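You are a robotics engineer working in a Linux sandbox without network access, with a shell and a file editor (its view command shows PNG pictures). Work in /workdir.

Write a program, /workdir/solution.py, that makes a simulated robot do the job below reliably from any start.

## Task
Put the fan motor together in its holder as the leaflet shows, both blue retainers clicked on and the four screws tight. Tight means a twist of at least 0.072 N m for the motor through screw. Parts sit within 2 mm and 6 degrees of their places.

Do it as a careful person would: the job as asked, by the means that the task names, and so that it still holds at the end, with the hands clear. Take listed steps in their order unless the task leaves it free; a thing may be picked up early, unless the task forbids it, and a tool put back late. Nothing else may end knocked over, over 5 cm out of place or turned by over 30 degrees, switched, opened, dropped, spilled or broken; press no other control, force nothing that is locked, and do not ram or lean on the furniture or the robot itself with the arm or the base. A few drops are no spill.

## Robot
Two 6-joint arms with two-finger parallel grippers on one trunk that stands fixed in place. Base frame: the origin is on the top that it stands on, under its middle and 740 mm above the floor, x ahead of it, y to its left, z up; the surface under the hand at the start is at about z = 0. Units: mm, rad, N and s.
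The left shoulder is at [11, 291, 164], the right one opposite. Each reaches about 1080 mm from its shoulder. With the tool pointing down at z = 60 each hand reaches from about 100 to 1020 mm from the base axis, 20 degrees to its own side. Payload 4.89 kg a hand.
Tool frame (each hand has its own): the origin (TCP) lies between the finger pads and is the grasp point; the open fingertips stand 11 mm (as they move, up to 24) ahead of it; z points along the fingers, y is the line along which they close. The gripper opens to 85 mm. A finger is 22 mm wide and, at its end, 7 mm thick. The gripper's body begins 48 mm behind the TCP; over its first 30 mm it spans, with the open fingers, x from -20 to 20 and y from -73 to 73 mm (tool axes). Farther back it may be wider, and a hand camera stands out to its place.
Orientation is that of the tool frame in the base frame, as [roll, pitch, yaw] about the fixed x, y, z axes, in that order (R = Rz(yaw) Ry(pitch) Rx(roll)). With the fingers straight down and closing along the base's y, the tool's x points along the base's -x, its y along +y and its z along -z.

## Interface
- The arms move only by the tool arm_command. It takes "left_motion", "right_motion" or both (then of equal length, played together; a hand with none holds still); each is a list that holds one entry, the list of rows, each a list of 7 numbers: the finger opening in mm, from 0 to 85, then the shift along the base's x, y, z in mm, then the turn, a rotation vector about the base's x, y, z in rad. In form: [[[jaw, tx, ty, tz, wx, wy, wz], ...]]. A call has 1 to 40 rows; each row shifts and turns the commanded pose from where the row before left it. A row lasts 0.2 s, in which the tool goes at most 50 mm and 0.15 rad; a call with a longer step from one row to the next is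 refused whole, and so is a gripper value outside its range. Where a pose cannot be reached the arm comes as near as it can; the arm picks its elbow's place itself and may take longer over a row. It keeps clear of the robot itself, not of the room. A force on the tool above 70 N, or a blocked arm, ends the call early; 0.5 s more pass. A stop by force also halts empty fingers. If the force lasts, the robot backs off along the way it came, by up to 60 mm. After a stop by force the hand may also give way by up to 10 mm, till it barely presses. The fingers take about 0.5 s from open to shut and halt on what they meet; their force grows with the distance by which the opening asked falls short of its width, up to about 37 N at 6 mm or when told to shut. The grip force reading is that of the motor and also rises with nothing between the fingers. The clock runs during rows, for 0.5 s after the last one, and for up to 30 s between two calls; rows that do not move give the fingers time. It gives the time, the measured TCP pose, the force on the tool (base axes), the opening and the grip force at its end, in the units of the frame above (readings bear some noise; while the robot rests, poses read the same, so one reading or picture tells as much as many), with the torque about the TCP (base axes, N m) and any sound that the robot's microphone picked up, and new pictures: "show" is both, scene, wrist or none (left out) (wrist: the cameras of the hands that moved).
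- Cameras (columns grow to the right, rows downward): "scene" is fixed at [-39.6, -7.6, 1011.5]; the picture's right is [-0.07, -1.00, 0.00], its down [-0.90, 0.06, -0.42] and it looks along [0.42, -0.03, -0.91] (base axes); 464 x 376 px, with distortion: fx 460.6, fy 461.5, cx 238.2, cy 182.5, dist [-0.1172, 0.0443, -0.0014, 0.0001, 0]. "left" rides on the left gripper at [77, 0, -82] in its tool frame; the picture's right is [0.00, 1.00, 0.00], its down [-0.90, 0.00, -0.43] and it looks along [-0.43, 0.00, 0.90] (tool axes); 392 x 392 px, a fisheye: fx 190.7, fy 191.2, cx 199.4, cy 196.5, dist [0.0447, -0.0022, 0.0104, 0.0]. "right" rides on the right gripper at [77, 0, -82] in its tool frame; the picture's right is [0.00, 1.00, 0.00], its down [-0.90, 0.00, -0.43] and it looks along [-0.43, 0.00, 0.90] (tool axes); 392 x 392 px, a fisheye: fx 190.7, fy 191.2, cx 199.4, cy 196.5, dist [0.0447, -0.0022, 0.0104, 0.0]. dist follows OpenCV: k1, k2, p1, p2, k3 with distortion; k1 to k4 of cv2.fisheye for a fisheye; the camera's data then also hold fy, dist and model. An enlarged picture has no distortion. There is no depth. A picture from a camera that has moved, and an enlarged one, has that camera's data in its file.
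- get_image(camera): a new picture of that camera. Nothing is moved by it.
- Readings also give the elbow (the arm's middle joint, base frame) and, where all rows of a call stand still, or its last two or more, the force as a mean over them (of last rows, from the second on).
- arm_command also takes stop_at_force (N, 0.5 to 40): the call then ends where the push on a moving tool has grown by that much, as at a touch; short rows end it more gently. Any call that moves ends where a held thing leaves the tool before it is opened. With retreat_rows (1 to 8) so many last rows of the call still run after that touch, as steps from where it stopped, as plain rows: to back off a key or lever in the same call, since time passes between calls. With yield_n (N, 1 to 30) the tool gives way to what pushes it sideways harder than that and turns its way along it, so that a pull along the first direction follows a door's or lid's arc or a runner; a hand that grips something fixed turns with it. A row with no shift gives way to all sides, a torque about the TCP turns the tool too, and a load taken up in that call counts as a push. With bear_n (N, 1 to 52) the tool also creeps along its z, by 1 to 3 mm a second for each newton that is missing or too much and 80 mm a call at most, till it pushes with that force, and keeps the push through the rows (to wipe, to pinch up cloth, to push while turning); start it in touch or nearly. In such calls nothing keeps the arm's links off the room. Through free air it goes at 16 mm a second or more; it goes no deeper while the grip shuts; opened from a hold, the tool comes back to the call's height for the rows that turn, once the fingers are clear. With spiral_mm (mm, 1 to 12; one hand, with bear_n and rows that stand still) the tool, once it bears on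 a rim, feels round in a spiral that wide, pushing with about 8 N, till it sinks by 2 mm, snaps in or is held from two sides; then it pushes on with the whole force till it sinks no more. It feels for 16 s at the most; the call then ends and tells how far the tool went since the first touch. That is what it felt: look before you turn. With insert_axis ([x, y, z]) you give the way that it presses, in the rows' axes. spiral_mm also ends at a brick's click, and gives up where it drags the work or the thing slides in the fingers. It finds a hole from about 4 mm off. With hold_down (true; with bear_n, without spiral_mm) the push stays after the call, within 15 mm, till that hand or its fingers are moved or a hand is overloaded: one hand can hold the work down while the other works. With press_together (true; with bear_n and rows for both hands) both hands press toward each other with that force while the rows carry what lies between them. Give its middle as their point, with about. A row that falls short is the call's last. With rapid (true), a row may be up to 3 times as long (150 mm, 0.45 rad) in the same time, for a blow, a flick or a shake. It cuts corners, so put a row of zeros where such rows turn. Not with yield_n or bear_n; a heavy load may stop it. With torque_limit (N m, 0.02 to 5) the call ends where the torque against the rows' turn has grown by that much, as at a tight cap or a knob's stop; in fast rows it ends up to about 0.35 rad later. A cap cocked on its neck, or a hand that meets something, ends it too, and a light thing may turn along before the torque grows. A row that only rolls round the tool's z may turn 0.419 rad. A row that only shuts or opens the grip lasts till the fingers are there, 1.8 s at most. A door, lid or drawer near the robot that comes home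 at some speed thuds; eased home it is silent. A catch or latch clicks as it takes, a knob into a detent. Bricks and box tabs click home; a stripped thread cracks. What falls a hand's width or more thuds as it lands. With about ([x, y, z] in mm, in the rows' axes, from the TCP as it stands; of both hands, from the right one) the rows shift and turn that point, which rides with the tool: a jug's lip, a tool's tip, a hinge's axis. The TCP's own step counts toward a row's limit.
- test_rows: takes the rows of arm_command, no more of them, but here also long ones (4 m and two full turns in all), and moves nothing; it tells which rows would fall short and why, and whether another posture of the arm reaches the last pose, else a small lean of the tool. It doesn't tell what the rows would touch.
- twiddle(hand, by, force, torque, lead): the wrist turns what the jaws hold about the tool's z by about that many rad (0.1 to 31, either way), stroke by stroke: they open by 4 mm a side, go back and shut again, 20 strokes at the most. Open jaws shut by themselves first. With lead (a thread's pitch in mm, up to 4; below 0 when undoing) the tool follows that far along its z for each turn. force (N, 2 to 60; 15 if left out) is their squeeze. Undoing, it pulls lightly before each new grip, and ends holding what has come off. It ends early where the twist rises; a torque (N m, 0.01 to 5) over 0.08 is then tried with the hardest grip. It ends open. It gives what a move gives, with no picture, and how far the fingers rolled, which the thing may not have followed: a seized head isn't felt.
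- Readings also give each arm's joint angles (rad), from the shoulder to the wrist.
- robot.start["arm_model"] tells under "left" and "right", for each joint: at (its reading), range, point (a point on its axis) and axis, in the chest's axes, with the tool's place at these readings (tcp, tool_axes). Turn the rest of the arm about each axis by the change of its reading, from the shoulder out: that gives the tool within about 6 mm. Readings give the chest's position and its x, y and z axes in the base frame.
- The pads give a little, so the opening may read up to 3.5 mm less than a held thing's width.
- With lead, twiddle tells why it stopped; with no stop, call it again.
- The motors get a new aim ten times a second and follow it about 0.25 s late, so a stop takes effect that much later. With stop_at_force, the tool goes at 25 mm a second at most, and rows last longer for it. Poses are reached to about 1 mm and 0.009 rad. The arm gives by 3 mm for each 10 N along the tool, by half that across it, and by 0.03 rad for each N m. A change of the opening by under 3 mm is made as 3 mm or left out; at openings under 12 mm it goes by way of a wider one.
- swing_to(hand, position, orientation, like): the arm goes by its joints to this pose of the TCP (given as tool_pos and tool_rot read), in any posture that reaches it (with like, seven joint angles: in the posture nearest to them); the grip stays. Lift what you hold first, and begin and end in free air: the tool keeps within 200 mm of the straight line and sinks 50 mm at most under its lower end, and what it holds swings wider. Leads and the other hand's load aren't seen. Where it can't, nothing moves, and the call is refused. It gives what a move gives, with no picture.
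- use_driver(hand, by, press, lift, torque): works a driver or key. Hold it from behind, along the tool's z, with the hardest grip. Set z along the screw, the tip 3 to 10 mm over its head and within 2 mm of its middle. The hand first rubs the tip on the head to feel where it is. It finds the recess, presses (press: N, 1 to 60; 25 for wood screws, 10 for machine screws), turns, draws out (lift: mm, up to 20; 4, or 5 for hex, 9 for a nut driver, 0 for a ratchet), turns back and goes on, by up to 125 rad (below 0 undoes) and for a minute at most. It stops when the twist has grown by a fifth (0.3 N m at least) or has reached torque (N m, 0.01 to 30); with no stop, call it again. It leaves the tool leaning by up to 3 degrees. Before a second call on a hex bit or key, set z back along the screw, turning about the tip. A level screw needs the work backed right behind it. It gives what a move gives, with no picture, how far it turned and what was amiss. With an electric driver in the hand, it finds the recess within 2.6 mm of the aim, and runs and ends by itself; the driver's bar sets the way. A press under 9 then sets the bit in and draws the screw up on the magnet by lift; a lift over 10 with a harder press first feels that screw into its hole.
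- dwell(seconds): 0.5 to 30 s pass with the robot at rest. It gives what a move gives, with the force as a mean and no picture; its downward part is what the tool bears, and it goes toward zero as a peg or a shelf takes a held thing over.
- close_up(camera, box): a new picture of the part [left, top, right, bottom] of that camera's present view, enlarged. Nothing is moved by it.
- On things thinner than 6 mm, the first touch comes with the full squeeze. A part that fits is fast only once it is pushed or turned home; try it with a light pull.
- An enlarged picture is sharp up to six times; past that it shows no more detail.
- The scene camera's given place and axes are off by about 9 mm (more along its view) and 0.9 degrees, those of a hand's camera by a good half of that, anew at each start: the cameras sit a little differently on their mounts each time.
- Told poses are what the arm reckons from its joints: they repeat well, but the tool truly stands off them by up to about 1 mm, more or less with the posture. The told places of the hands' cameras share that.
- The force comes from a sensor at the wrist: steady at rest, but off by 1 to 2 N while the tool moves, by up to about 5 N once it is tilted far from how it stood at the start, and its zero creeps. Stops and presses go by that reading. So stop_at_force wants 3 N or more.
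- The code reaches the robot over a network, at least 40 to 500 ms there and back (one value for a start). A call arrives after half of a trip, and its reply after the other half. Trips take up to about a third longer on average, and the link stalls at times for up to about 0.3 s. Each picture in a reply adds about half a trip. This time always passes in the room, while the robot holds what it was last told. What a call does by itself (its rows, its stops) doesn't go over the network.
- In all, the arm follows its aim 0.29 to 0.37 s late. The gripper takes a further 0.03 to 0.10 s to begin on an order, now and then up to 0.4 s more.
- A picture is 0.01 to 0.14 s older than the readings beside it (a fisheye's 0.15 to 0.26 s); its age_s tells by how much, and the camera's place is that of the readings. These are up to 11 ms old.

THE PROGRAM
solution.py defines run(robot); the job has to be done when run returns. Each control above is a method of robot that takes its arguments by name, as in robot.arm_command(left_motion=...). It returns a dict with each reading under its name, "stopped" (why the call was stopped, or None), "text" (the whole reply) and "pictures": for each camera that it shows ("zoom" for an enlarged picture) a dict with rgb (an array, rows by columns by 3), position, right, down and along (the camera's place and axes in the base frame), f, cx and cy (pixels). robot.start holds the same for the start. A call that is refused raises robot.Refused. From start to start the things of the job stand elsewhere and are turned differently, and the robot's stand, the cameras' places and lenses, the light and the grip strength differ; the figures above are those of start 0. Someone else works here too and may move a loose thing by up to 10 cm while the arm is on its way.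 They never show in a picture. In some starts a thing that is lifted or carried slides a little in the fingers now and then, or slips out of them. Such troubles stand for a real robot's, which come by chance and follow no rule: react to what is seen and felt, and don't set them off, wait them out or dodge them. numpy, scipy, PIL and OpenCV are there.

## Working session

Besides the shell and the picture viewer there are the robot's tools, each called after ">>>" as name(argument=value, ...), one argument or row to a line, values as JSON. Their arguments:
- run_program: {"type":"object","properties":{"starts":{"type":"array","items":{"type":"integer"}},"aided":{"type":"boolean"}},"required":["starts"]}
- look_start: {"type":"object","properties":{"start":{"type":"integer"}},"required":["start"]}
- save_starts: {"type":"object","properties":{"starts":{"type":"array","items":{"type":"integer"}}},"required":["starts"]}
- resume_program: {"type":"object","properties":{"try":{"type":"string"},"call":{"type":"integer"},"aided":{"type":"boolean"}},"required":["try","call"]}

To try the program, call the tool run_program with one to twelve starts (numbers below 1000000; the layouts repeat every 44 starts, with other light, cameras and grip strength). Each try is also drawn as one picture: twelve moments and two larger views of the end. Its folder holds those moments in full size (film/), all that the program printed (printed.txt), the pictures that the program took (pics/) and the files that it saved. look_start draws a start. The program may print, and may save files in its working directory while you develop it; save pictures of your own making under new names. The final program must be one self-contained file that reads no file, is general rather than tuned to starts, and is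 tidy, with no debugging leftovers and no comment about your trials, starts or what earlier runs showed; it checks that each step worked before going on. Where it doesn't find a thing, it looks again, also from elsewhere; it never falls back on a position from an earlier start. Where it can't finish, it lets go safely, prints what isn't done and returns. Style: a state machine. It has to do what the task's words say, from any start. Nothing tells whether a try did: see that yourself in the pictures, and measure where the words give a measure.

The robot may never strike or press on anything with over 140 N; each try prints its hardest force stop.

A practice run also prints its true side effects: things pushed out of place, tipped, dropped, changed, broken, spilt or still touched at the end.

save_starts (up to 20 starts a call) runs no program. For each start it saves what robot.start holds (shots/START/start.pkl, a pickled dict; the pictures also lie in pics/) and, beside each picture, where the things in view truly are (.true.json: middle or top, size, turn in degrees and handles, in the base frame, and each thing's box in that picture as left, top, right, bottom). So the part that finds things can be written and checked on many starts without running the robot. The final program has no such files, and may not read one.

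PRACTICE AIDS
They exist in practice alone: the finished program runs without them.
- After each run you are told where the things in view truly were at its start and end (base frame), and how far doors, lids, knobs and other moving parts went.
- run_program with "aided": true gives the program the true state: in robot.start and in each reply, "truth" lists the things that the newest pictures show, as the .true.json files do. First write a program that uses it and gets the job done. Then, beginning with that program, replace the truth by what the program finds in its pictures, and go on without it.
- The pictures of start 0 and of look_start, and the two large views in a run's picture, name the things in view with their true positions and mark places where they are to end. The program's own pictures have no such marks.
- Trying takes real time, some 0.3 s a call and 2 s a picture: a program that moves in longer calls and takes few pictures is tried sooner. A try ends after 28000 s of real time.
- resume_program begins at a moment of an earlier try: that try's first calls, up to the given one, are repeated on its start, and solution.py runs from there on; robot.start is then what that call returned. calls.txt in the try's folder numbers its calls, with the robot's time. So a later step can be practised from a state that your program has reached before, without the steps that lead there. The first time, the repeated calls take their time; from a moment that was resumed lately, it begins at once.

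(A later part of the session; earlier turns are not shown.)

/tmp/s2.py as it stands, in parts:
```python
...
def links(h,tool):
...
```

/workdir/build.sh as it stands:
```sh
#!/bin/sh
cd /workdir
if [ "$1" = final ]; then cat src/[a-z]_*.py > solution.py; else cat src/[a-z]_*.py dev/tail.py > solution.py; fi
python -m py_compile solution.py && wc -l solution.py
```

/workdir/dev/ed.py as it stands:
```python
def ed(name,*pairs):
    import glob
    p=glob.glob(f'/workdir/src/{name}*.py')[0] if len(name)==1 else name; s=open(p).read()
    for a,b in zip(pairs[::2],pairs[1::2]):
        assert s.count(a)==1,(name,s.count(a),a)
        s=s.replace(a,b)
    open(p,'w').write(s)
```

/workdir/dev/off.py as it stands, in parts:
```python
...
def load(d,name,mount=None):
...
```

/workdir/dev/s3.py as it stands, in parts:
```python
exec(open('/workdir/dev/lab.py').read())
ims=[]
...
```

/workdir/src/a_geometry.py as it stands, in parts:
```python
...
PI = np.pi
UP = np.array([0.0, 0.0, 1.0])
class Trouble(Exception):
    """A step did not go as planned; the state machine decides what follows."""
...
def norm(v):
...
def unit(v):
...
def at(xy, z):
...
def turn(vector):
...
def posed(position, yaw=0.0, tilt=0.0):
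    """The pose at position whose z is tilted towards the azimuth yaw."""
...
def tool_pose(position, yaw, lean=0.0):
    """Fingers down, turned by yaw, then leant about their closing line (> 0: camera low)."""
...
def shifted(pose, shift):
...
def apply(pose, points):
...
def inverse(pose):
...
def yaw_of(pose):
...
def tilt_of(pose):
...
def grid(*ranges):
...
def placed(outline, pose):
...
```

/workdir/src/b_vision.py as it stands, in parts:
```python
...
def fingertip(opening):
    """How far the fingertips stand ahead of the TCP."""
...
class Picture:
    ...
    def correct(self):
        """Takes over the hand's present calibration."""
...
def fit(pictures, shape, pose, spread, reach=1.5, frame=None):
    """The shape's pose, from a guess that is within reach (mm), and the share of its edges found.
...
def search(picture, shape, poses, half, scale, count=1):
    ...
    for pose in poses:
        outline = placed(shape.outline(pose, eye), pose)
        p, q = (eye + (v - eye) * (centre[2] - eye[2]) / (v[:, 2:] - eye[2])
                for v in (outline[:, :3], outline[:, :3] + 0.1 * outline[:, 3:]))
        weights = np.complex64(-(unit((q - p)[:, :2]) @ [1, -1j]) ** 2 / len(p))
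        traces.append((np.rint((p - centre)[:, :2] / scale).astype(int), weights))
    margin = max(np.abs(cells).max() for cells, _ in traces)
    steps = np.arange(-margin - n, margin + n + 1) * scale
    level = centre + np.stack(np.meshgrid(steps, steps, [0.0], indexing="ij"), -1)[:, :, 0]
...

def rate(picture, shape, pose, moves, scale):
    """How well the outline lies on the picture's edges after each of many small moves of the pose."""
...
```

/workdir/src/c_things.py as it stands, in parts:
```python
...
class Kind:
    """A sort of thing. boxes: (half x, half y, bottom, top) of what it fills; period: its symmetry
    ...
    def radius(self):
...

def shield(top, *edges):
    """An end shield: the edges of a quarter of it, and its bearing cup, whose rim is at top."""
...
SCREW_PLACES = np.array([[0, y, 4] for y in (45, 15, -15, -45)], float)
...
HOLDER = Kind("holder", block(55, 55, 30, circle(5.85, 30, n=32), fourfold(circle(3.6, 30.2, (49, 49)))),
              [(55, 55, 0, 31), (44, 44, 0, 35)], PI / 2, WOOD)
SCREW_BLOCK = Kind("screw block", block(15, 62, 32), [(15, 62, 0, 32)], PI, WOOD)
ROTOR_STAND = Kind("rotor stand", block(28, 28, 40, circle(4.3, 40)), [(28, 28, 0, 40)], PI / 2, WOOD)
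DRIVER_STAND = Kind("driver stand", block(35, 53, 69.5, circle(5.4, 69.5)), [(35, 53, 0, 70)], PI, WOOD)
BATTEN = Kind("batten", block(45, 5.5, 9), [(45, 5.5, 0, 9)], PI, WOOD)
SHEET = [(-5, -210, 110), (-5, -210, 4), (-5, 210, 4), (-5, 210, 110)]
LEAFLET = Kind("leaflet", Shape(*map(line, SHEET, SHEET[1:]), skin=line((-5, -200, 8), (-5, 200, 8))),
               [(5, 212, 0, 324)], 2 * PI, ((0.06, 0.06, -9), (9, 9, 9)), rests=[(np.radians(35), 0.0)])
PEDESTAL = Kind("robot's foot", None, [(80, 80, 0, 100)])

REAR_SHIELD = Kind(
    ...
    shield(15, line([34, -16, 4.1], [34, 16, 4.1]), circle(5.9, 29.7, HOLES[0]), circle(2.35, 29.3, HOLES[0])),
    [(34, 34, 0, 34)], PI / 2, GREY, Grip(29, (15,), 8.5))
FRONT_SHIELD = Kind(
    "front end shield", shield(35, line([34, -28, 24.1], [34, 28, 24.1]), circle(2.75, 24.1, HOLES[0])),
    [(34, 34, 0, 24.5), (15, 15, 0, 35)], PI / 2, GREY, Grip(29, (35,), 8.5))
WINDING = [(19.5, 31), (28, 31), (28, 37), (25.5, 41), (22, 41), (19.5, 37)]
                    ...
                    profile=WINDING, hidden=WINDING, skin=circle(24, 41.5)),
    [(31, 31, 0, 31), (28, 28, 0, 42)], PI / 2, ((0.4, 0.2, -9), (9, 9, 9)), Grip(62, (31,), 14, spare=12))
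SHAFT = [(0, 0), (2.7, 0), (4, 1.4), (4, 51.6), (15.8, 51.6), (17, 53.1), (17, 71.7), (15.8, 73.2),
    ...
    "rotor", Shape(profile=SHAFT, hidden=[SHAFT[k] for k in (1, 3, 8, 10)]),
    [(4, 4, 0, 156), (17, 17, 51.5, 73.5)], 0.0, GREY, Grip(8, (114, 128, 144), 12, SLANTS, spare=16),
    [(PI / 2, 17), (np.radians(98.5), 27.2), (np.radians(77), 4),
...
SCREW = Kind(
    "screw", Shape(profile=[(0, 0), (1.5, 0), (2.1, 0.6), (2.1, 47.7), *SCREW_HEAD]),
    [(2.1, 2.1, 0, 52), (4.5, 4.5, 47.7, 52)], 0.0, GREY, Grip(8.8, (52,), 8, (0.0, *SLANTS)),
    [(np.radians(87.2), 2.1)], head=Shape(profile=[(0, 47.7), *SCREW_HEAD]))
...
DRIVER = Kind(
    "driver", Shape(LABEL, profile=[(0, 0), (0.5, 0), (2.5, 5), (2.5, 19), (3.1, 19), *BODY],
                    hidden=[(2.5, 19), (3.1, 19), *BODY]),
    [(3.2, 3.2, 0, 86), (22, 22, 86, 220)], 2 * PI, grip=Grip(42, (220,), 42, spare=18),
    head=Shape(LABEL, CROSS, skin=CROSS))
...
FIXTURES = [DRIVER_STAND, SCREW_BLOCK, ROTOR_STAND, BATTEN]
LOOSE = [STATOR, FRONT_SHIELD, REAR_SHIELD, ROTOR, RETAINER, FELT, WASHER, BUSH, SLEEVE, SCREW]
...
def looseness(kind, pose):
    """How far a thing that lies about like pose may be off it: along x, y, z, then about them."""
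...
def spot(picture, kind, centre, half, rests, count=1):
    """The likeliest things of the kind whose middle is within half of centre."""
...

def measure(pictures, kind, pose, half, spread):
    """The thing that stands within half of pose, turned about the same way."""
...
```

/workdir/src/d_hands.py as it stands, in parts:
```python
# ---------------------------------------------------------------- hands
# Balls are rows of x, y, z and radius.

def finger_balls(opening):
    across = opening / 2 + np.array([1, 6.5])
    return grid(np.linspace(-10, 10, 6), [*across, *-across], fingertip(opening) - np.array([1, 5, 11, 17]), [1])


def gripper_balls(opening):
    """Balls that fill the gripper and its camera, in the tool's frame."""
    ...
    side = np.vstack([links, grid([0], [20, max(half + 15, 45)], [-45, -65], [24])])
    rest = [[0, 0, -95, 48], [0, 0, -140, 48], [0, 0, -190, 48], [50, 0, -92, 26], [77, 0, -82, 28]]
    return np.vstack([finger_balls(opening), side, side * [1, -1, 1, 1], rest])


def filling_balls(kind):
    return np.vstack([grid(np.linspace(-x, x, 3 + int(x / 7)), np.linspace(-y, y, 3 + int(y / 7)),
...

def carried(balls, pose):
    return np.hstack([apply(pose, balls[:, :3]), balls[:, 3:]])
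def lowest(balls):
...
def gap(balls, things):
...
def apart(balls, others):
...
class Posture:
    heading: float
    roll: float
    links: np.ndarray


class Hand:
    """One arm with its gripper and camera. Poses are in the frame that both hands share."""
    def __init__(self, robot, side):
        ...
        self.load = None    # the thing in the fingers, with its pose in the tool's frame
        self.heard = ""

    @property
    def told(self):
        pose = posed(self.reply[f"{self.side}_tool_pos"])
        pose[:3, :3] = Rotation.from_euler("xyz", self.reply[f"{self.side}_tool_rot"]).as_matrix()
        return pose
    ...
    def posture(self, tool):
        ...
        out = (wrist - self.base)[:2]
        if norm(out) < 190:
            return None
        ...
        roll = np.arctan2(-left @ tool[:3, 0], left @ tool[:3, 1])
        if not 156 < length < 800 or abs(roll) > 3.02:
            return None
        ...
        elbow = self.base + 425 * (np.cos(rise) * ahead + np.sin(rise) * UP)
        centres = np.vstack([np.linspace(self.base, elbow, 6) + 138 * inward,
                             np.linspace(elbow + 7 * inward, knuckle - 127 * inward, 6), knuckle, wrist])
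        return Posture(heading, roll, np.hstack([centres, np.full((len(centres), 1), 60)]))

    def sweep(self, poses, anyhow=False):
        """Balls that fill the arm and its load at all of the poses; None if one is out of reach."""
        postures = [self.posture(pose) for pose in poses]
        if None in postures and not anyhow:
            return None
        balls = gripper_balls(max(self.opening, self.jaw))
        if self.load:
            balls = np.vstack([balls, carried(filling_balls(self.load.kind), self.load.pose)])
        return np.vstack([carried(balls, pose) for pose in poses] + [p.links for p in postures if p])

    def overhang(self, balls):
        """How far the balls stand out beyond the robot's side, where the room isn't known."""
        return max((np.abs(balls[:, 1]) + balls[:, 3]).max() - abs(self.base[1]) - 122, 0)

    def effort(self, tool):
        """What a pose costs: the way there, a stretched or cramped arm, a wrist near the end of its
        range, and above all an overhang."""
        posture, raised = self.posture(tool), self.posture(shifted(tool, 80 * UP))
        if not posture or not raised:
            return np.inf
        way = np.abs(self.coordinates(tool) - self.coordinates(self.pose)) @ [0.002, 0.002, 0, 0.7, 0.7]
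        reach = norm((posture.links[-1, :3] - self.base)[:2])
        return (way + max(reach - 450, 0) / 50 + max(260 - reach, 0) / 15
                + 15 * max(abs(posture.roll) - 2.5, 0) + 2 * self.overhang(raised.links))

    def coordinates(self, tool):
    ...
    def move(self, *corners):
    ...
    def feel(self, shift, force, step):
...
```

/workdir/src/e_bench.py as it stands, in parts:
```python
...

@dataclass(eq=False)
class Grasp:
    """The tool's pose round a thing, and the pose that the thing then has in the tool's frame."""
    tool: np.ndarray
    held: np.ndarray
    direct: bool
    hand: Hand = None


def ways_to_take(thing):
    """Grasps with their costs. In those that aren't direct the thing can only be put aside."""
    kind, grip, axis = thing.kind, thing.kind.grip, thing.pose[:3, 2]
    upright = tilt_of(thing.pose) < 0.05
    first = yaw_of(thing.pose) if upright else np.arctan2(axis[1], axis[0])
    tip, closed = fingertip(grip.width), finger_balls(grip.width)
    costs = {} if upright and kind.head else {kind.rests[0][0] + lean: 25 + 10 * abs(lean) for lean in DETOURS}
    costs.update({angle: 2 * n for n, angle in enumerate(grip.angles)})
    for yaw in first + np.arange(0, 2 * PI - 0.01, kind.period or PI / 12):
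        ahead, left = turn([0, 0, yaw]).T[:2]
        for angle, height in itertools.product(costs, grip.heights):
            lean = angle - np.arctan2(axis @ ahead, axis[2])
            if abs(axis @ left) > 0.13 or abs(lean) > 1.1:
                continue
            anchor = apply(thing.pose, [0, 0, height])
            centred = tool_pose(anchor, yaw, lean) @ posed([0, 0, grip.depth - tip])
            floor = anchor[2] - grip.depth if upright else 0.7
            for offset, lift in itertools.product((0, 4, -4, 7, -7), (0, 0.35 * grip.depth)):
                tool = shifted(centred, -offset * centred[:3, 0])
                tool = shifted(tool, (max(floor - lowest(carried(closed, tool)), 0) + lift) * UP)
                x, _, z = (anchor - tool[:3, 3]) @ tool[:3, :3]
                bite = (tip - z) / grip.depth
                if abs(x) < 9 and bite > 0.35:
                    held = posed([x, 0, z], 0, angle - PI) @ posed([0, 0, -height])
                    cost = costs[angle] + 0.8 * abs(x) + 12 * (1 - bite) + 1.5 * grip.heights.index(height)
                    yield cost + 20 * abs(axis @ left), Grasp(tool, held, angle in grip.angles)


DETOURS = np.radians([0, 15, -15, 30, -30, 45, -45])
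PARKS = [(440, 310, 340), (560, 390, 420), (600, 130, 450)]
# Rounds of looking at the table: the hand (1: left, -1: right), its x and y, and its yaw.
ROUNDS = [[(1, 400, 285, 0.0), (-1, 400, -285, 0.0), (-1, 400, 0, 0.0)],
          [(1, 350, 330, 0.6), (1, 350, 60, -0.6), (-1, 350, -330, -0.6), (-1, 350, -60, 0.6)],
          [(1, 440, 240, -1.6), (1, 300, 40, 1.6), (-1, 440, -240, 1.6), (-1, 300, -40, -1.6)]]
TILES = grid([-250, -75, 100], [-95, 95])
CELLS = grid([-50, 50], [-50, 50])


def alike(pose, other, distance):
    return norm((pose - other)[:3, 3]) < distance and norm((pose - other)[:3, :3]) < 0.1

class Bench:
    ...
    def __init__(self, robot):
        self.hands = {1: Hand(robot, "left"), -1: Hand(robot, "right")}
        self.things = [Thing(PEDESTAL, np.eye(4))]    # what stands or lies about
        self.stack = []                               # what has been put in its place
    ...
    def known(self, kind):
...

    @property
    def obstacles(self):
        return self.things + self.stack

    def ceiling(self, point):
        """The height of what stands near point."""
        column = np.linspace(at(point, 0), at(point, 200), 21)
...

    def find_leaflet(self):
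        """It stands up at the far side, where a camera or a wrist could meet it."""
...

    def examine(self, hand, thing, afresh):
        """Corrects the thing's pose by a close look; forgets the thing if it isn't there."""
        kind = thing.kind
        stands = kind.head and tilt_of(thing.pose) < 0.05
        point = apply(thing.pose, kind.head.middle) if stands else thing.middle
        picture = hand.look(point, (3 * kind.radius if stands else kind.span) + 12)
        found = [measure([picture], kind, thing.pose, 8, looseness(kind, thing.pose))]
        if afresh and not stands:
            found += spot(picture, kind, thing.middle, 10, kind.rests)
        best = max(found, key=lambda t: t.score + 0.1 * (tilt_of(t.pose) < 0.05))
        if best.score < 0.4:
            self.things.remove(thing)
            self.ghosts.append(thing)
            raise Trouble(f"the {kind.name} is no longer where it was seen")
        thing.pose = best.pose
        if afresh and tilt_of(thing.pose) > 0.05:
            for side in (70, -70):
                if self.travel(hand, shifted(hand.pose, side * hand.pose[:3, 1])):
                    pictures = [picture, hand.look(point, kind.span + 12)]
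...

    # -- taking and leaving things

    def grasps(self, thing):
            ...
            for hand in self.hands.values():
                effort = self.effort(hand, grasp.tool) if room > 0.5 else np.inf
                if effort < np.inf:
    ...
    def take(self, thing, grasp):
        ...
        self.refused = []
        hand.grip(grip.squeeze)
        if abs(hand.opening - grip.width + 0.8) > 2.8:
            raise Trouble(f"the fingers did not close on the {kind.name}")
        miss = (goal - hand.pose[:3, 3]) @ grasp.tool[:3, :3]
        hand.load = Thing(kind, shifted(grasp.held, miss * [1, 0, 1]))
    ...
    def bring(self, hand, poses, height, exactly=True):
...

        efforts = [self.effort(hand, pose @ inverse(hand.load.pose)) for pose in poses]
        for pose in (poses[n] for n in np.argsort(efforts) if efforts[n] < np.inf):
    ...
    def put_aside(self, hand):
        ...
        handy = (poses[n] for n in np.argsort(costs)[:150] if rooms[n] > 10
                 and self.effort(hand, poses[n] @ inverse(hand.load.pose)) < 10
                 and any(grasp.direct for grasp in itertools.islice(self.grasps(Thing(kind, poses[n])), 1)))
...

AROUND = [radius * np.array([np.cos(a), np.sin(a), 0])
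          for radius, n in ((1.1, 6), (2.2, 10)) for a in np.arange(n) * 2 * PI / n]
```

```bash
cd /workdir && cp -r src /tmp/src_old && cat > /tmp/e1.py <<'E'
exec(open('/workdir/dev/ed.py').read())
ed('b','''        outline = placed(shape.outline(pose, eye), pose)
        p, q = (eye + (v - eye) * (centre[2] - eye[2]) / (v[:, 2:] - eye[2])
                for v in (outline[:, :3], outline[:, :3] + 0.1 * outline[:, 3:]))
        weights = np.complex64(-(unit((q - p)[:, :2]) @ [1, -1j]) ** 2 / len(p))
        traces.append((np.rint((p - centre)[:, :2] / scale).astype(int), weights))
    margin = max(np.abs(cells).max() for cells, _ in traces)
''','''        whole = placed(shape.outline(pose, eye), pose)
        outline = whole[whole[:, 2] < 0.3 * centre[2] + 0.7 * eye[2]]
        p, q = (eye + (v - eye) * (centre[2] - eye[2]) / (v[:, 2:] - eye[2])
                for v in (outline[:, :3], outline[:, :3] + 0.1 * outline[:, 3:]))
        weights = np.complex64(-(unit((q - p)[:, :2]) @ [1, -1j]) ** 2 / len(whole))
        traces.append((np.rint((p - centre)[:, :2] / scale).astype(int), weights))
    margin = max(np.abs(cells).max(initial=0) for cells, _ in traces)
''')
ed('c','''PEDESTAL = Kind("robot's foot", None, [(80, 80, 0, 100)])
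''','''POST = Kind("camera post", None, [(110, 110, 0, 100), (40, 40, 0, 1000)])
ARM_BASE = Kind("arm's base", None, [(98, 98, 0, 210)])
WALL = Kind("wall", None, [(65, 1000, 0, 1000)], PI)
WALLS = [posed([480, 0, 0]), posed([0, 675, 0], PI / 2), posed([0, -675, 0], PI / 2)]    # from the holder
''')
ed('d','''def filling_balls(kind):''','''def balls_at(centres, radius):
    return np.hstack([centres, np.full((len(centres), 1), radius)])


def filling_balls(kind):''',
'''    rest = [[0, 0, -95, 48], [0, 0, -140, 48], [0, 0, -190, 48], [50, 0, -92, 26], [77, 0, -82, 28]]
    return np.vstack([finger_balls(opening), side, side * [1, -1, 1, 1], rest])
''','''    return np.vstack([finger_balls(opening), side, side * [1, -1, 1, 1], PALM])
''',
'''# Balls are rows of x, y, z and radius.

''','''# Balls are rows of x, y, z and radius.

PALM = np.array([[0, 0, -95, 48], [0, 0, -140, 48], [0, 0, -190, 48], [50, 0, -92, 26], [77, 0, -82, 28]])


''',
'''    heading: float
    roll: float
    links: np.ndarray
''','''    """Where the arm points, how its wrist is rolled, and balls that fill its two halves."""
    heading: float
    roll: float
    upper: np.ndarray
    lower: np.ndarray
''',
'''        self.heard = ""

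''','''        self.heard = ""
        self.park = tool_pose([440, 310 * self.outward, 340], 0)
        posture = self.posture(self.park)
        self.parked = np.vstack([posture.upper, posture.lower, carried(gripper_balls(85), self.park)])

''',
'norm(out) < 190','norm(out) < 170','not 156 < length','not 145 < length',
'''        centres = np.vstack([np.linspace(self.base, elbow, 6) + 138 * inward,
                             np.linspace(elbow + 7 * inward, knuckle - 127 * inward, 6), knuckle, wrist])
        return Posture(heading, roll, np.hstack([centres, np.full((len(centres), 1), 60)]))

    def sweep(self, poses, anyhow=False):
        """Balls that fill the arm and its load at all of the poses; None if one is out of reach."""
        postures = [self.posture(pose) for pose in poses]
        if None in postures and not anyhow:
            return None
        balls = gripper_balls(max(self.opening, self.jaw))
        if self.load:
            balls = np.vstack([balls, carried(filling_balls(self.load.kind), self.load.pose)])
        return np.vstack([carried(balls, pose) for pose in poses] + [p.links for p in postures if p])

    def overhang(self, balls):
        """How far the balls stand out beyond the robot's side, where the room isn't known."""
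        return max((np.abs(balls[:, 1]) + balls[:, 3]).max() - abs(self.base[1]) - 122, 0)

    def effort(self, tool):
        """What a pose costs: the way there, a stretched or cramped arm, a wrist near the end of its
        range, and above all an overhang."""
        posture, raised = self.posture(tool), self.posture(shifted(tool, 80 * UP))
        if not posture or not raised:
            return np.inf
        way = np.abs(self.coordinates(tool) - self.coordinates(self.pose)) @ [0.002, 0.002, 0, 0.7, 0.7]
        reach = norm((posture.links[-1, :3] - self.base)[:2])
        return (way + max(reach - 450, 0) / 50 + max(260 - reach, 0) / 15
                + 15 * max(abs(posture.roll) - 2.5, 0) + 2 * self.overhang(raised.links))
''','''        upper = np.vstack([balls_at(self.base + np.outer([70, 138], inward), 82),
                           balls_at(np.linspace(self.base, elbow, 10) + 138 * inward, 72)])
        forearm = np.linspace(elbow + 7 * inward, knuckle - 127 * inward, 7)
        return Posture(heading, roll, upper, balls_at(np.vstack([forearm, knuckle, wrist]), 60))

    def balls(self):
        """Balls that fill the gripper and its load, in the tool's frame."""
        balls = gripper_balls(max(self.opening, self.jaw))
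        if self.load:
            return np.vstack([balls, carried(filling_balls(self.load.kind), self.load.pose)])
        return balls

    def bottom(self, tool):
        """The height of the lowest point of the gripper and its load."""
        return lowest(carried(self.balls(), tool))

    def effort(self, tool):
        """What a pose costs: the way there, a stretched or cramped arm, a wrist near its stop."""
        posture = self.posture(tool)
        way = np.abs(self.coordinates(tool) - self.coordinates(self.pose)) @ [0.002, 0.002, 0, 0.7, 0.7]
        reach = norm((posture.lower[-1, :3] - self.base)[:2])
        return (way + max(reach - 450, 0) / 50 + max(260 - reach, 0) / 15
                + 15 * max(abs(posture.roll) - 2.5, 0))
''')
E
python /tmp/e1.py && grep -n "sweep\|links" src/*.py
```

```text
src/c_things.py:164:        sweep = kind.span * (1 if kind.period else np.sin(tilt)) if kind.grip else 0
src/c_things.py:166:        for yaw in np.arange(0, period, min(3.2 * scale / sweep, 0.5)) if sweep else [0.0]:
src/d_hands.py:17:    links = grid([-5, 5], half + np.array([7, 17, 25]), fingertip(opening) - np.array([26, 36, 46]), [8])
src/d_hands.py:18:    side = np.vstack([links, grid([0], [20, max(half + 15, 45)], [-45, -65], [24])])
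src/e_bench.py:86:        allowed = hand.overhang(hand.sweep([start, goal], anyhow=True)) + 3
src/e_bench.py:93:                balls = hand.sweep(hand.path(across, 20))
src/e_bench.py:101:        other, mine = self.hands[-hand.outward], hand.sweep(poses)
src/e_bench.py:104:        if apart(mine, other.sweep([other.pose], anyhow=True)) > 30:
src/e_bench.py:107:        rooms = [min(apart(mine, other.sweep([park])), 40) for park in parks]
src/e_bench.py:112:            theirs = other.sweep(other.path(corners, 50))
src/e_bench.py:113:            if (theirs is not None and apart(theirs, hand.sweep([hand.pose], anyhow=True)) > 0
src/e_bench.py:122:        column = hand.sweep([goal, shifted(goal, 40 * UP), shifted(goal, 80 * UP)])
src/e_bench.py:136:        """The hand's effort at the pose, without bound where its links come close to something."""
src/e_bench.py:138:        return effort if effort < np.inf and gap(hand.posture(tool).links, self.obstacles) > 28 else np.inf
src/e_bench.py:363:        height = lowest(hand.sweep([hand.pose], anyhow=True))
src/e_bench.py:370:        height = lowest(hand.sweep([hand.pose], anyhow=True))
```

```bash
cd /workdir && cat > /tmp/e2.py <<'E'
exec(open('/workdir/dev/ed.py').read())
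import re
s=open('/workdir/src/c_things.py').read()
a=s.index('@dataclass\nclass Grip');b=s.index('def shield(')
s=s[:a]+'''@dataclass
class Grip:
    """How a part is taken: its width, the heights on its axis at which the pads may begin, how far
    they reach past that, the angles between the fingers and the axis in which it can be fitted,
    the opening asked, the room left between the fingers while they come down, and how much farther
    the pads may reach when it is only put aside."""
    width: float
    heights: tuple
    depth: float
    angles: tuple = (0.0,)
    squeeze: float = 0.0
    spare: float = 9.0
    deeper: float = 0.0


@dataclass
class Solid:
    """A box about z or, with no half_y, a tube. With corner there are four, that far out on x and y."""
    half_x: float
    half_y: float
    bottom: float
    top: float
    bore: float = -np.inf
    corner: float = 0.0

    def distance(self, points):
        level, z = np.abs(points[..., :2]) - self.corner, points[..., 2:]
        if self.half_y:
            level = level - (self.half_x, self.half_y)
        else:
            radius = np.linalg.norm(level, axis=-1, keepdims=True)
            level = np.maximum(radius - self.half_x, self.bore - radius)
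        out = np.concatenate([level, np.maximum(self.bottom - z, z - self.top)], -1)
        return np.linalg.norm(np.maximum(out, 0), axis=-1) + np.minimum(out.max(-1), 0)

    def points(self):
        x, y = self.half_x + self.corner, (self.half_y or self.half_x) + self.corner
        return grid(np.linspace(-x, x, 3 + int(x / 7)), np.linspace(-y, y, 3 + int(y / 7)),
                    np.linspace(self.bottom, self.top, 2 + int((self.top - self.bottom) / 20)))


def tube(radius, bottom, top, **options):
    return Solid(radius, 0, bottom, top, **options)


@dataclass(eq=False)
class Kind:
    """A sort of thing. solids: what it fills; period: its symmetry about z (0: round); tint: bounds
    on its redness, yellowness and brightness against the table; rests: the (tilt, height of its
    origin) in which it may lie, the usual ones first; head: what shows of it when it stands in a
    hole. A thing without a grip stays where it is."""
    name: str
    shape: Shape
    solids: list
    period: float = 0.0
    tint: tuple = ((-9, -9, -9), (9, 9, 9))
    grip: Grip = None
    rests: tuple = ((0.0, 0.0),)
    usual: int = 1
    head: Shape = None

    def __post_init__(self):
        self.points = np.vstack([solid.points() for solid in self.solids])
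        self.radius, self.height = self.points[:, :2].max(), self.points[:, 2].max()
        self.span = np.hypot(self.radius, self.radius if self.period else self.height / 2)


@dataclass(eq=False)
class Thing:
    kind: Kind
    pose: np.ndarray
    score: float = 1.0

    @property
    def middle(self):
        return apply(self.pose, [0, 0, self.kind.height / 2])

    @property
    def bottom(self):
        return apply(self.pose, self.kind.points)[:, 2].min()

    @property
    def top(self):
        return apply(self.pose, self.kind.points)[:, 2].max()

    @property
    def upright(self):
        return tilt_of(self.pose) < 0.05

    def distance(self, points):
        """How far the points are from the thing (below 0 inside)."""
        points = apply(inverse(self.pose), points)
        return np.min([solid.distance(points) for solid in self.kind.solids], 0)


def ring_kind(name, shape, tint, grip):
    radius, height = shape.profile.max(0)
    rests = [(tilt, radius * np.sin(tilt)) for tilt in np.radians([0, 90, 20, 40, 60])]
    grip = replace(grip, deeper=grip.heights[0] - grip.depth - 0.5)
    return Kind(name, shape, [tube(radius, 0, height)], 0.0, tint, grip, rests)


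'''+s[b:]
open('/workdir/src/c_things.py','w').write(s)
ed('c','[(55, 55, 0, 31), (44, 44, 0, 35)]','[Solid(55, 55, 0, 31), Solid(44, 44, 0, 35)]',
'[(15, 62, 0, 32)]','[Solid(15, 62, 0, 32)]','[(28, 28, 0, 40)]','[Solid(28, 28, 0, 40)]','[(35, 53, 0, 70)]','[Solid(35, 53, 0, 70)]',
'[(45, 5.5, 0, 9)]','[Solid(45, 5.5, 0, 9)]','[(5, 212, 0, 324)]','[Solid(5, 212, 0, 324)]',
'[(110, 110, 0, 100), (40, 40, 0, 1000)]','[tube(110, 0, 100), tube(40, 0, 1000)]','[(98, 98, 0, 210)]','[tube(98, 0, 210)]',
'[(65, 1000, 0, 1000)], PI)','[Solid(65, 700, 0, 1000)])',
'[(34, 34, 0, 34)], PI / 2','[Solid(34, 34, 0, 4.5), tube(15, 0, 10), tube(15, 0, 15, bore=12.5), tube(6, 0, 34, corner=24.5)],\n    PI / 2',
'[(34, 34, 0, 24.5), (15, 15, 0, 35)], PI / 2','[Solid(34, 34, 0, 24.5), tube(15, 0, 30), tube(15, 0, 35, bore=12.5)],\n    PI / 2',
'[(31, 31, 0, 31), (28, 28, 0, 42)]','[Solid(31, 31, 0, 31), tube(28, 0, 42, bore=19)]',
'[(4, 4, 0, 156), (17, 17, 51.5, 73.5)]','[tube(4, 0, 156), tube(17, 51.5, 73.5)]',
'[(2.1, 2.1, 0, 52), (4.5, 4.5, 47.7, 52)]','[tube(2.1, 0, 52), tube(4.5, 47.7, 52)]',
'[(3.2, 3.2, 0, 86), (22, 22, 86, 220)]','[tube(3.2, 0, 86), tube(22, 86, 220)]',
'''def measure(pictures''','''def locate(pictures, kind, centre, half, floors):
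    """The things of the kind that two pictures show within half of centre, lying in any way on or
    near one of the floors; the likeliest first."""
    things = []
    for (picture, other), (tilt, z), floor in itertools.product(
            itertools.permutations(pictures), kind.rests, floors):
        for thing in spot(picture, kind, centre, half, [(tilt, z + floor)]):
            ray = unit(picture.eye - thing.middle)
            moves = np.array([posed(ray * step) for step in np.arange(-12, 12.1, 0.75)])
            rates = rate(other, kind.shape, thing.pose, moves, kind.span / 24)
            spread = (3, 3, 3, 0.15, 0.15, 0.15) if tilt and kind.grip else (3, 3, 3, 0, 0, 0.1 * bool(kind.period))
            pose, share = fit(pictures, kind.shape, moves[rates.argmax()] @ thing.pose, spread, 2.0)
            if not tilt and pose[2, 3] < 3:
                pose, share = fit(pictures, kind.shape, posed(at(pose[:3, 3], 0), yaw_of(pose)), looseness(kind, pose))
            things.append(Thing(kind, pose, (thing.score + rates.max() + share) / 3))
    return sorted(things, key=lambda thing: -thing.score - 0.05 * thing.upright)


def measure(pictures''')
s=open('/workdir/src/d_hands.py').read()
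a=s.index('def filling_balls');b=s.index('def carried(')
s=s[:a]+s[b:]
open('/workdir/src/d_hands.py','w').write(s)
ed('d','carried(filling_balls(self.load.kind), self.load.pose)','balls_at(apply(self.load.pose, self.load.kind.points), 0)',
'''    def bottom(self, tool):
        """The height of the lowest point of the gripper and its load."""
        return lowest(carried(self.balls(), tool))
''','''    @property
    def bottom(self):
        """The height of the lowest point of the gripper and its load."""
        return lowest(carried(self.balls(), self.pose))
''')

s=open('/workdir/src/e_bench.py').read()
a=s.index('def ways_to_take');b=s.index('    def find_leaflet')
s=s[:a]+'''def ways_to_take(thing):
    """Grasps with their costs. In those that aren't direct the thing can only be put aside."""
    kind, grip, axis = thing.kind, thing.kind.grip, thing.pose[:3, 2]
    first = yaw_of(thing.pose) if thing.upright else np.arctan2(axis[1], axis[0])
    tip, closed = fingertip(grip.width), finger_balls(grip.width)
    costs = {kind.rests[0][0] + lean: 25 + 10 * abs(lean) for lean in LEANS if not (thing.upright and kind.head)}
    costs.update({angle: 2 * n for n, angle in enumerate(grip.angles)})
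    for angle, height, offset, lift in itertools.product(costs, grip.heights, OFFSETS, (0, 0.3, 0.6)):
        direct = angle in grip.angles
        depth = grip.depth + (0 if direct else grip.deeper)
        anchor, side = apply(thing.pose, height * UP), np.outer(-np.linspace(0, depth, 20), UP)
        floor = anchor[2] - depth if thing.upright else 0.7
        for yaw in first + np.arange(0, 2 * PI - 0.01, kind.period or PI / 12):
            ahead, left = np.array([[np.cos(yaw), np.sin(yaw), 0], [-np.sin(yaw), np.cos(yaw), 0]])
            lean = angle - np.arctan2(axis @ ahead, axis[2])
            if abs(axis @ left) > 0.13 or abs(lean) > 1.1:
                continue
            tool = tool_pose(anchor, yaw, lean) @ posed([offset, 0, depth - tip])
            tool = shifted(tool, (max(floor - lowest(carried(closed, tool)), 0) + lift * depth) * UP)
            held = posed((anchor - tool[:3, 3]) @ tool[:3, :3] * [1, 0, 1], 0, angle - PI)
            x, _, z = apply(held, side).T
            bite = depth * np.mean((np.abs(x) < 9) & (z < tip + 0.01))
            held = held @ posed(-height * UP)
            drop = -lowest(carried(closed, inverse(held))) if grip.deeper else 0
            if bite > max(2.4, 0.35 * grip.depth) and drop < 3.5:
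                cost = (costs[angle] + 0.8 * abs(x[0]) + 12 * (1 - bite / depth) + 2 * max(drop, 0)
                        + 1.5 * grip.heights.index(height) + 20 * abs(axis @ left))
                yield cost, Grasp(tool, held, direct)


def alike(pose, other, distance):
    return norm((pose - other)[:3, 3]) < distance and norm((pose - other)[:3, :3]) < 0.1


class Bench:
    """Both hands and all that is known of the table. While one hand works the other is parked."""

    def __init__(self, robot):
        self.hands = {1: Hand(robot, "left"), -1: Hand(robot, "right")}
        self.room = [Thing(POST, posed([-40, 0, 0]))]
        self.room += [Thing(ARM_BASE, posed(at(hand.base, 0))) for hand in self.hands.values()]
        self.things = []     # what stands or lies about
        self.stack = []      # what has been put in its place
        self.ghosts = []     # what wasn't there at a closer look
        self.refused = []    # grasps that could not be made
        self.tiles = {}      # the pictures of each round

    def known(self, kind):
        return [thing for thing in self.things if thing.kind is kind]

    @property
    def obstacles(self):
        return self.things + self.stack

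    def ceiling(self, point):
        """The height of what stands near point."""
        column = np.linspace(at(point, 0), at(point, 200), 21)
        return max([thing.top for thing in self.obstacles
                    if thing.kind is not LEAFLET and thing.distance(column).min() < 45], default=0)

    # -- moving

    def leeway(self, hand, poses, balls):
        """How far the arm keeps from itself, the other arm and the room at the poses, and its links
        from the things. balls fill its gripper."""
        postures = [hand.posture(pose) for pose in poses]
        if None in postures:
            return -np.inf
        ends = [np.vstack([carried(balls, pose), p.lower[-2:]]) for pose, p in zip(poses, postures)]
        links = np.vstack([posture.lower for posture in postures])
        whole = np.vstack([links, *ends])
        return min(*(apart(end, posture.upper) for end, posture in zip(ends, postures)),
                   apart(whole, self.hands[-hand.outward].parked), gap(whole, self.room),
                   gap(links, self.obstacles) - 20)

    def clear(self, hand, poses, leeway, margin):
        balls = hand.balls()
        swept = np.vstack([carried(balls, pose) for pose in poses])
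        return gap(swept, self.obstacles) > margin and self.leeway(hand, poses, balls) >= leeway

    def routes(self, hand, goal):
        """Lists of corners that lead up, across and down to goal, clear of all that is known:
        straight, in a bow away from the robot, or by a place where the wrist has room to turn."""
        start, balls = hand.pose, hand.balls()
        if not self.clear(hand, [goal], 0, 0.5):
            return
        leeway = min(8, *(self.leeway(hand, [pose], balls) - 2 for pose in (start, goal)))
        leeway = max(leeway, -12)
        rises = [next((rise for rise in range(0, 400, 20)
                       if not self.clear(hand, [shifted(pose, (rise + 20) * UP)], leeway, 0)), 400)
                 for pose in (start, goal)]
        for bow in (0, 90, 180, None):
            for level in max(start[2, 3], goal[2, 3]) + np.arange(0, 330, 25):
                up, over = (shifted(pose, min(level - pose[2, 3], rise) * UP)
                            for pose, rise in zip((start, goal), rises))
                a, b = hand.coordinates(up), hand.coordinates(over)
                x, y, _, yaw, lean = (a + b) / 2
                vias = ([tool_pose([340, 100 * hand.outward, level], *v[3:]) for v in (a, b)] if bow is None
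                        else [tool_pose([x + bow, y, level], yaw, lean)])
                path = hand.path([up, *vias, over], 20)[1:]
                if min(lowest(carried(balls, pose)) for pose in path) > 40 and self.clear(hand, path, leeway, 10):
                    yield [up, *vias, over, goal]
                    break

    def travel(self, hand, goal, depth=0.0):
        """Takes the hand to goal if it can get there and sink by depth; returns whether it did."""
        for corners in self.routes(hand, goal):
            if goal is not hand.park:
                self.park(self.hands[-hand.outward])
            objection = hand.objection(corners + [shifted(goal, -depth * UP)])
            if not objection:
                hand.move(*corners)
                return True
            if "no clear posture" in objection:
                break
        return False

    def park(self, hand):
        return alike(hand.pose, hand.park, 10) or self.travel(hand, hand.park)

    def effort(self, hand, tool, balls):
        """The hand's effort at the pose; it grows as the arm's leeway there and above shrinks."""
        leeway = self.leeway(hand, [shifted(tool, z * UP) for z in (0, 40, 80)], balls)
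        return hand.effort(tool) + max(30 - leeway, 0) / 3 if leeway > 2 else np.inf

    # -- finding things

    def missing(self, wanted):
        return [kind for kind in dict.fromkeys(wanted) if len(self.known(kind)) < wanted.count(kind)]

    def credible(self, thing, eye):
        """Whether the thing is neither inside nor behind another, and no known ghost."""
        sight = balls_at(np.linspace(thing.middle, eye, 120), 0)
        ghosts = [ghost for ghost in self.ghosts if ghost.kind is thing.kind]
        return gap(sight, self.obstacles) > -0.5 and gap(sight[:1], ghosts) > 2

    def add(self, thing):
        self.things.append(thing)
        if thing.kind is HOLDER:
            self.room[3:] = [Thing(WALL, thing.pose @ wall) for wall in WALLS]
        if thing.kind is DRIVER_STAND:
            self.things.append(Thing(DRIVER, thing.pose @ posed([0, 0, 6], -PI / 2)))
        if thing.kind is SCREW_BLOCK:
            self.things += [Thing(SCREW, thing.pose @ posed(place)) for place in SCREW_PLACES]

    def seek(self, kind, point, half, floors):
        """Looks twice from above all things for one near point; adds it and returns whether it's there."""
        x, y = np.clip(point[:2], (280, -330), (450, 330))
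        hand = self.hands[1 if y > 0 else -1]
        hand.jaw = 0.0
        pictures = [hand.look(point, kind.span + half + 5) for side in (-50, 50)
                    if self.travel(hand, tool_pose([x, y + side, 275], 0))]
        for thing in locate(pictures, kind, point, half, floors):
            if thing.score > 0.45 and any(self.credible(thing, picture.eye) for picture in pictures):
                self.add(thing)
                return True
        return False

    def recognise(self, tiles, wanted):
        """Adds what the tiles (picture, centre) show of the wanted things, usual rests first.
        What is doubtful gets a closer look."""
        for usual, kind in itertools.product((True, False), [HOLDER, *FIXTURES, *LOOSE]):
            rests, tries = kind.rests[:kind.usual] if usual else kind.rests[kind.usual:], 3
            if kind not in self.missing(wanted) or not rests:
                continue
            found = [(thing, picture) for picture, centre in tiles for cell in CELLS
                     for thing in spot(picture, kind, centre + cell, 50, rests, 1 + (kind.span < 25))]
            for thing, picture in sorted(found, key=lambda pair: -pair[0].score):
                if tries and thing.score > 0.35 and kind in self.missing(wanted) and self.credible(thing, picture.eye):
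                    if kind is HOLDER or usual and thing.score > 0.65:
                        self.add(thing)
                    elif not self.seek(kind, thing.middle, 15, [0]):
                        self.ghosts.append(thing)
                        tries -= 1

    def search(self, wanted):
        """Looks over the table, from ever new places, till all wanted things are known."""
        for n, posts in enumerate(ROUNDS):
            if not self.missing(wanted):
                return
            if n not in self.tiles:
                self.tiles[n] = []
                for side, x, y, yaw in posts:
                    hand = self.hands[side]
                    hand.jaw = 0.0
                    if self.travel(hand, tool_pose([x, y, 350], yaw)):
                        self.tiles[n] += [(hand.look(at(c, 0), 150), c) for c in TILES + (x, y)]
            for picture, _ in self.tiles[n]:
                picture.correct()
            self.recognise(self.tiles[n], wanted)
        self.ghosts = []

'''+s[b:]
a=s.index('@dataclass(eq=False)\nclass Grasp')
s=s[:a]+'''LEANS = np.radians([0, 15, -15, 30, -30, 45, -45])
OFFSETS = (0, 4, -4, 7, -7, 8.5, -8.5)    # of a part from the middle of the pads
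AROUND = [radius * np.array([np.cos(a), np.sin(a), 0])
          for radius, n in ((1.1, 6), (2.2, 10)) for a in np.arange(n) * 2 * PI / n]
# Rounds of looking at the table: the hand (1: left, -1: right), its x and y, and its yaw.
ROUNDS = [[(1, 400, 285, 0.0), (-1, 400, -285, 0.0), (-1, 400, 0, 0.0)],
          [(1, 350, 330, 0.6), (1, 350, 60, -0.6), (-1, 350, -330, -0.6), (-1, 350, -60, 0.6)],
          [(1, 440, 240, -1.6), (1, 300, 40, 1.6), (-1, 440, -240, 1.6), (-1, 300, -40, -1.6)]]
TILES = grid([-250, -75, 100], [-95, 95])
CELLS = grid([-50, 50], [-50, 50])


'''+s[a:]
s=s[:s.rindex('\n\nAROUND = ')]
a=s.index('    def examine(');b=s.index('    # -- taking and leaving')
s=s[:a]+'''    def examine(self, hand, thing, afresh):
        """Corrects the thing's pose by a close look; forgets the thing if it isn't there."""
        kind = thing.kind
        stands = kind.head and thing.upright
        point = apply(thing.pose, kind.head.middle) if stands else thing.middle
        pictures = [hand.look(point, (3 * kind.radius if stands else kind.span) + 12)]
        best = measure(pictures, kind, thing.pose, 8, looseness(kind, thing.pose))
        if afresh and not stands and (best.score < 0.7 or not thing.upright):
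            if any(self.travel(hand, shifted(hand.pose, side * hand.pose[:3, 1])) for side in (70, -70)):
                pictures.append(hand.look(point, kind.span + 12))
                best = next(iter(locate(pictures, kind, point, 10, [max(thing.bottom, 0)])), best)
        if best.score < 0.4:
            self.things.remove(thing)
            self.ghosts.append(thing)
            raise Trouble(f"the {kind.name} is no longer where it was seen")
        thing.pose = best.pose

'''+s[b:]
open('/workdir/src/e_bench.py','w').write(s)
ed('e','effort = self.effort(hand, grasp.tool) if room','effort = self.effort(hand, grasp.tool, balls) if room',
'efforts = [self.effort(hand, pose @ inverse(hand.load.pose)) for pose in poses]','efforts = [self.effort(hand, pose @ inverse(hand.load.pose), hand.balls()) for pose in poses]',
'self.effort(hand, poses[n] @ inverse(hand.load.pose)) < 10','self.effort(hand, poses[n] @ inverse(hand.load.pose), hand.balls()) < 10',
'''        height = lowest(hand.sweep([hand.pose], anyhow=True))
        if not hand.feel(min(15 - height, 0) * UP, 5, 4):''','''        if not hand.feel(min(15 - hand.bottom, 0) * UP, 5, 4):''',
'''        height = lowest(hand.sweep([hand.pose], anyhow=True))
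        rise = max(self.ceiling(hand.foot if hand.load else hand.pose[:3, 3]), 40) + 20 - height
''','''        rise = max(self.ceiling(hand.foot if hand.load else hand.pose[:3, 3]), 40) + 20 - hand.bottom
''',
'''        hand.grip(grip.squeeze)
        if abs(hand.opening - grip.width + 0.8) > 2.8:
            raise Trouble(f"the fingers did not close on the {kind.name}")
''','''        hand.grip(grip.squeeze)
        if abs(hand.opening - grip.width + 0.8) > 2.8 or not hand.squeezes:
            raise Trouble(f"the fingers did not close on the {kind.name}")
''')
ed('d','''    @property
    def tips(self):''','''    @property
    def squeezes(self):
        return self.reply[f"{self.side}_grip_force"] > 0.35

    @property
    def tips(self):''')
ed('/workdir/dev/lab.py','PEDESTAL,','')
E
python /tmp/e2.py && ./build.sh && grep -h "w 2[23]\.[0-9] g" runs/023_start*/log.txt | sed 's/.* w /w /' | awk '{print $2, $4}' | sort | uniq -c | sort -k3 -n | head -30
```

```text
1579 solution.py
      4 22.5 0.0
      4 23.0 0.0
      5 22.6 0.0
      9 23.5 0.0
      9 23.6 0.0
     10 23.9 0.0
     11 23.1 0.0
     12 22.3 0.0
     14 22.4 0.0
     16 23.3 0.0
     26 23.2 0.0
     61 22.9 0.0
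     78 22.8 0.0
      4 23.0 0.1
      4 23.6 0.1
      6 22.3 0.1
      6 22.5 0.1
     10 23.1 0.1
     10 23.9 0.1
     11 22.6 0.1
     11 23.3 0.1
     14 23.5 0.1
     15 22.4 0.1
     23 23.2 0.1
     50 22.9 0.1
     74 22.8 0.1
      1 22.3 0.2
      1 22.5 0.2
      1 22.6 0.2
      1 23.1 0.2
```

```bash
cd /workdir && for r in runs/02[1-3]_start*; do awk '/== STATE/ {st=$5; k=$7} /nominal/ && st=="PICK" {print k, prev} / \. arm/ {prev2=prev; n=split($0,a," w "); prev=a[2]}' $r/log.txt; done | awk '{print $1, $2, $4}' | sort | awk '{a[$1]=a[$1] " " $2 "/" $3} END {for (k in a) print k, substr(a[k],1,330)}'; grep -n "TRUE" runs/023_start9/log.txt | tail -5 | cut -c1-250; grep "left the tool" runs/023_start9/log.txt | cut -c1-220
```

```text
rotor  7.5/47.4 7.7/43.6 7.7/44.0 7.9/40.0 7.9/44.1 7.9/50.6 8.0/36.6 8.0/37.8 8.0/40.8 8.0/47.2 8.1/36.9 8.1/48.1
front  28.8/37.0 28.8/38.2 28.8/40.2 28.8/40.5 28.8/43.2 28.8/51.4 28.9/36.5
driver  42.0/37.4 42.0/40.6 42.0/43.1 42.1/36.8
washer  12.8/0.0 12.8/0.2 13.3/0.0 15.1/19.5 15.2/16.4 15.2/16.7 15.2/17.1 15.2/17.1 15.5/18.6 15.6/16.8 15.6/17.0 15.6/17.3 15.6/17.4 15.6/17.7 15.6/17.8 15.6/17.9 15.6/18.5 15.6/18.7 15.9/17.4 16.0/17.7 16.0/17.8 16.0/18.9 16.1/17.1 16.1/17.1 16.1/17.2 16.1/18.3 16.1/18.4 16.1/18.5
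felt  22.9/0.0 22.9/0.0 22.9/0.1 22.9/0.1 23.1/1.4 23.1/1.6 23.1/1.7 23.1/2.0 23.2/0.1 23.2/0.6 23.2/0.7 23.2/1.3 23.2/1.4 23.2/2.5 23.5/0.9 23.5/1.0 23.5/1.1 23.6/1.5 23.6/2.1 23.7/1.0 23.8/0.9 23.8/1.4
bush  13.7/37.8 13.9/40.0 13.9/47.5 13.9/50.6 14.0/36.7 14.0/37.0 14.0/37.3 14.0/37.6 14.0/40.5 14.0/40.9 14.0/43.0 14.0/44.9 14.1/36.5 14.1/43.2 14.1/43.3 14.1/43.6 14.1/44.3 14.1/46.6
stator  61.9/36.1 61.9/40.0 61.9/46.2 61.9/50.5 62.0/37.4 62.0/37.8 62.0/38.0 62.0/40.5 62.0/43.2 62.0/43.7 62.1/36.7 62.1/37.1 62.1/47.1
retainer  29.5/40.8 29.5/42.6 29.5/51.2 29.6/37.7 29.6/46.3 29.7/37.0 29.7/37.1 29.7/43.8 29.7/43.8 29.7/44.6 29.9/36.5 29.9/36.8 29.9/47.8 30.0/36.8 30.0/38.7 30.0/40.1 30.0/40.6 30.0/40.9 30.0/44.5
rear  28.7/47.8 28.8/36.3 28.8/37.2 28.8/37.8 28.8/39.8 28.8/41.3 28.8/42.8 28.8/43.9 28.8/43.9 28.8/44.2 28.8/47.2 28.8/51.1 28.9/36.6 28.9/38.3 28.9/45.2 28.9/45.6
screw  8.7/36.7 8.7/36.7 8.7/37.0 8.7/37.2 8.8/37.3 8.8/37.3 8.8/37.9 8.8/38.1 8.8/40.7 8.8/41.0 8.8/41.2 8.8/41.3 8.8/43.7 8.8/44.0 8.8/44.0 8.9/50.9 8.9/50.9 8.9/51.0 8.9/51.1 9.2/43.9
sleeve  13.2/50.7 13.5/40.9 13.6/36.8 13.6/43.8 13.6/47.5 13.6/47.7 13.7/36.5 13.7/46.9 13.7/50.8 13.9/39.5 14.0/37.9
190: 195  315.4 sighted retainer foot [319.69 -26.46  46.39] mid [319.66 -26.46  51.89] yaw 0.0 tilt 0.3 sc 0.28 miss [-0.24 -1.84  0.39] | TRUE [455.0, -68.0, 5.0] yaw -43.0 tilt 0 z [0.0, 11.0] d=[-135.34   41.54   46.89]
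214: 217  345.3 sighted retainer foot [320.48 -26.79  45.8 ] mid [320.48 -26.77  51.3 ] yaw 0.0 tilt 0.2 sc 0.26 miss [ 0.57 -2.16 -0.2 ] | TRUE [455.0, -68.0, 5.0] yaw -43.0 tilt 0 z [0.0, 11.0] d=[-134.52   41.23   46.3 ]
230: 231  362.8 sighted retainer foot [319.06 -25.64  46.32] mid [319.01 -25.67  51.82] yaw 0.0 tilt 0.6 sc 0.32 miss [-0.89 -1.06  0.32] | TRUE [455.0, -68.0, 5.0] yaw -43.0 tilt 0 z [0.0, 11.0] d=[-135.99   42.33   46.82]
257: 256  401.0 sighted retainer foot [320.29 -24.7   45.12] mid [320.28 -24.69  50.62] yaw 0.0 tilt 0.2 sc 0.28 miss [ 0.37 -0.07 -0.88] | TRUE [455.0, -68.0, 5.0] yaw -43.0 tilt 0 z [0.0, 11.0] d=[-134.72   43.31   45.62]
277: 274  433.0 sighted retainer foot [320.55 -24.79  46.16] mid [320.55 -24.76  51.66] yaw 0.0 tilt 0.3 sc 0.25 miss [ 0.64 -0.14  0.16] | TRUE [455.0, -68.0, 5.0] yaw -43.0 tilt 0 z [0.0, 11.0] d=[-134.45   43.24   46.66]
 115  198.8    . arm l 2  [319.5 -24.1  78.2] F [-0.2  0.2  0.7] w 0.0 g 31.5 the held thing left the tool  
 115  198.8 PRINT place: the left hand was stopped: stopped in row 2 (left hand): the held thing left the tool; the commanded pose is now the measured one
 163  272.2    . arm l 14  [365.6 -66.1 105.2] F [ 0.4 -0.5  0.9] w 0.0 g 32.4 the held thing left the tool  
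 163  272.2 PRINT place: the left hand was stopped: stopped in row 10 (left hand): the held thing left the tool; the commanded pose is now the measured one
 209  335.6    . arm l 3  [319.3 -23.8  89.4] F [ 0.8 -0.6  1.1] w 12.1 g 0.1 the held thing left the tool  
 209  335.6 PRINT click: the left hand was stopped: stopped in row 3 (left hand): the held thing left the tool; the commanded pose is now the measured one
 247  385.9    . arm l 3  [318.9 -24.6  88.4] F [0.3 0.2 0.8] w 11.2 g 0.1 the held thing left the tool  
 247  385.9 PRINT click: the left hand was stopped: stopped in row 3 (left hand): the held thing left the tool; the commanded pose is now the measured one
 266  422.5    . arm l 4  [320.1 -26.6  81.1] F [0.3 0.9 4.2] w 10.8 g 0.0 the held thing left the tool  
 266  422.5 PRINT click: the left hand was stopped: stopped in row 2 (left hand): the held thing left the tool; the commanded pose is now the measured one
```

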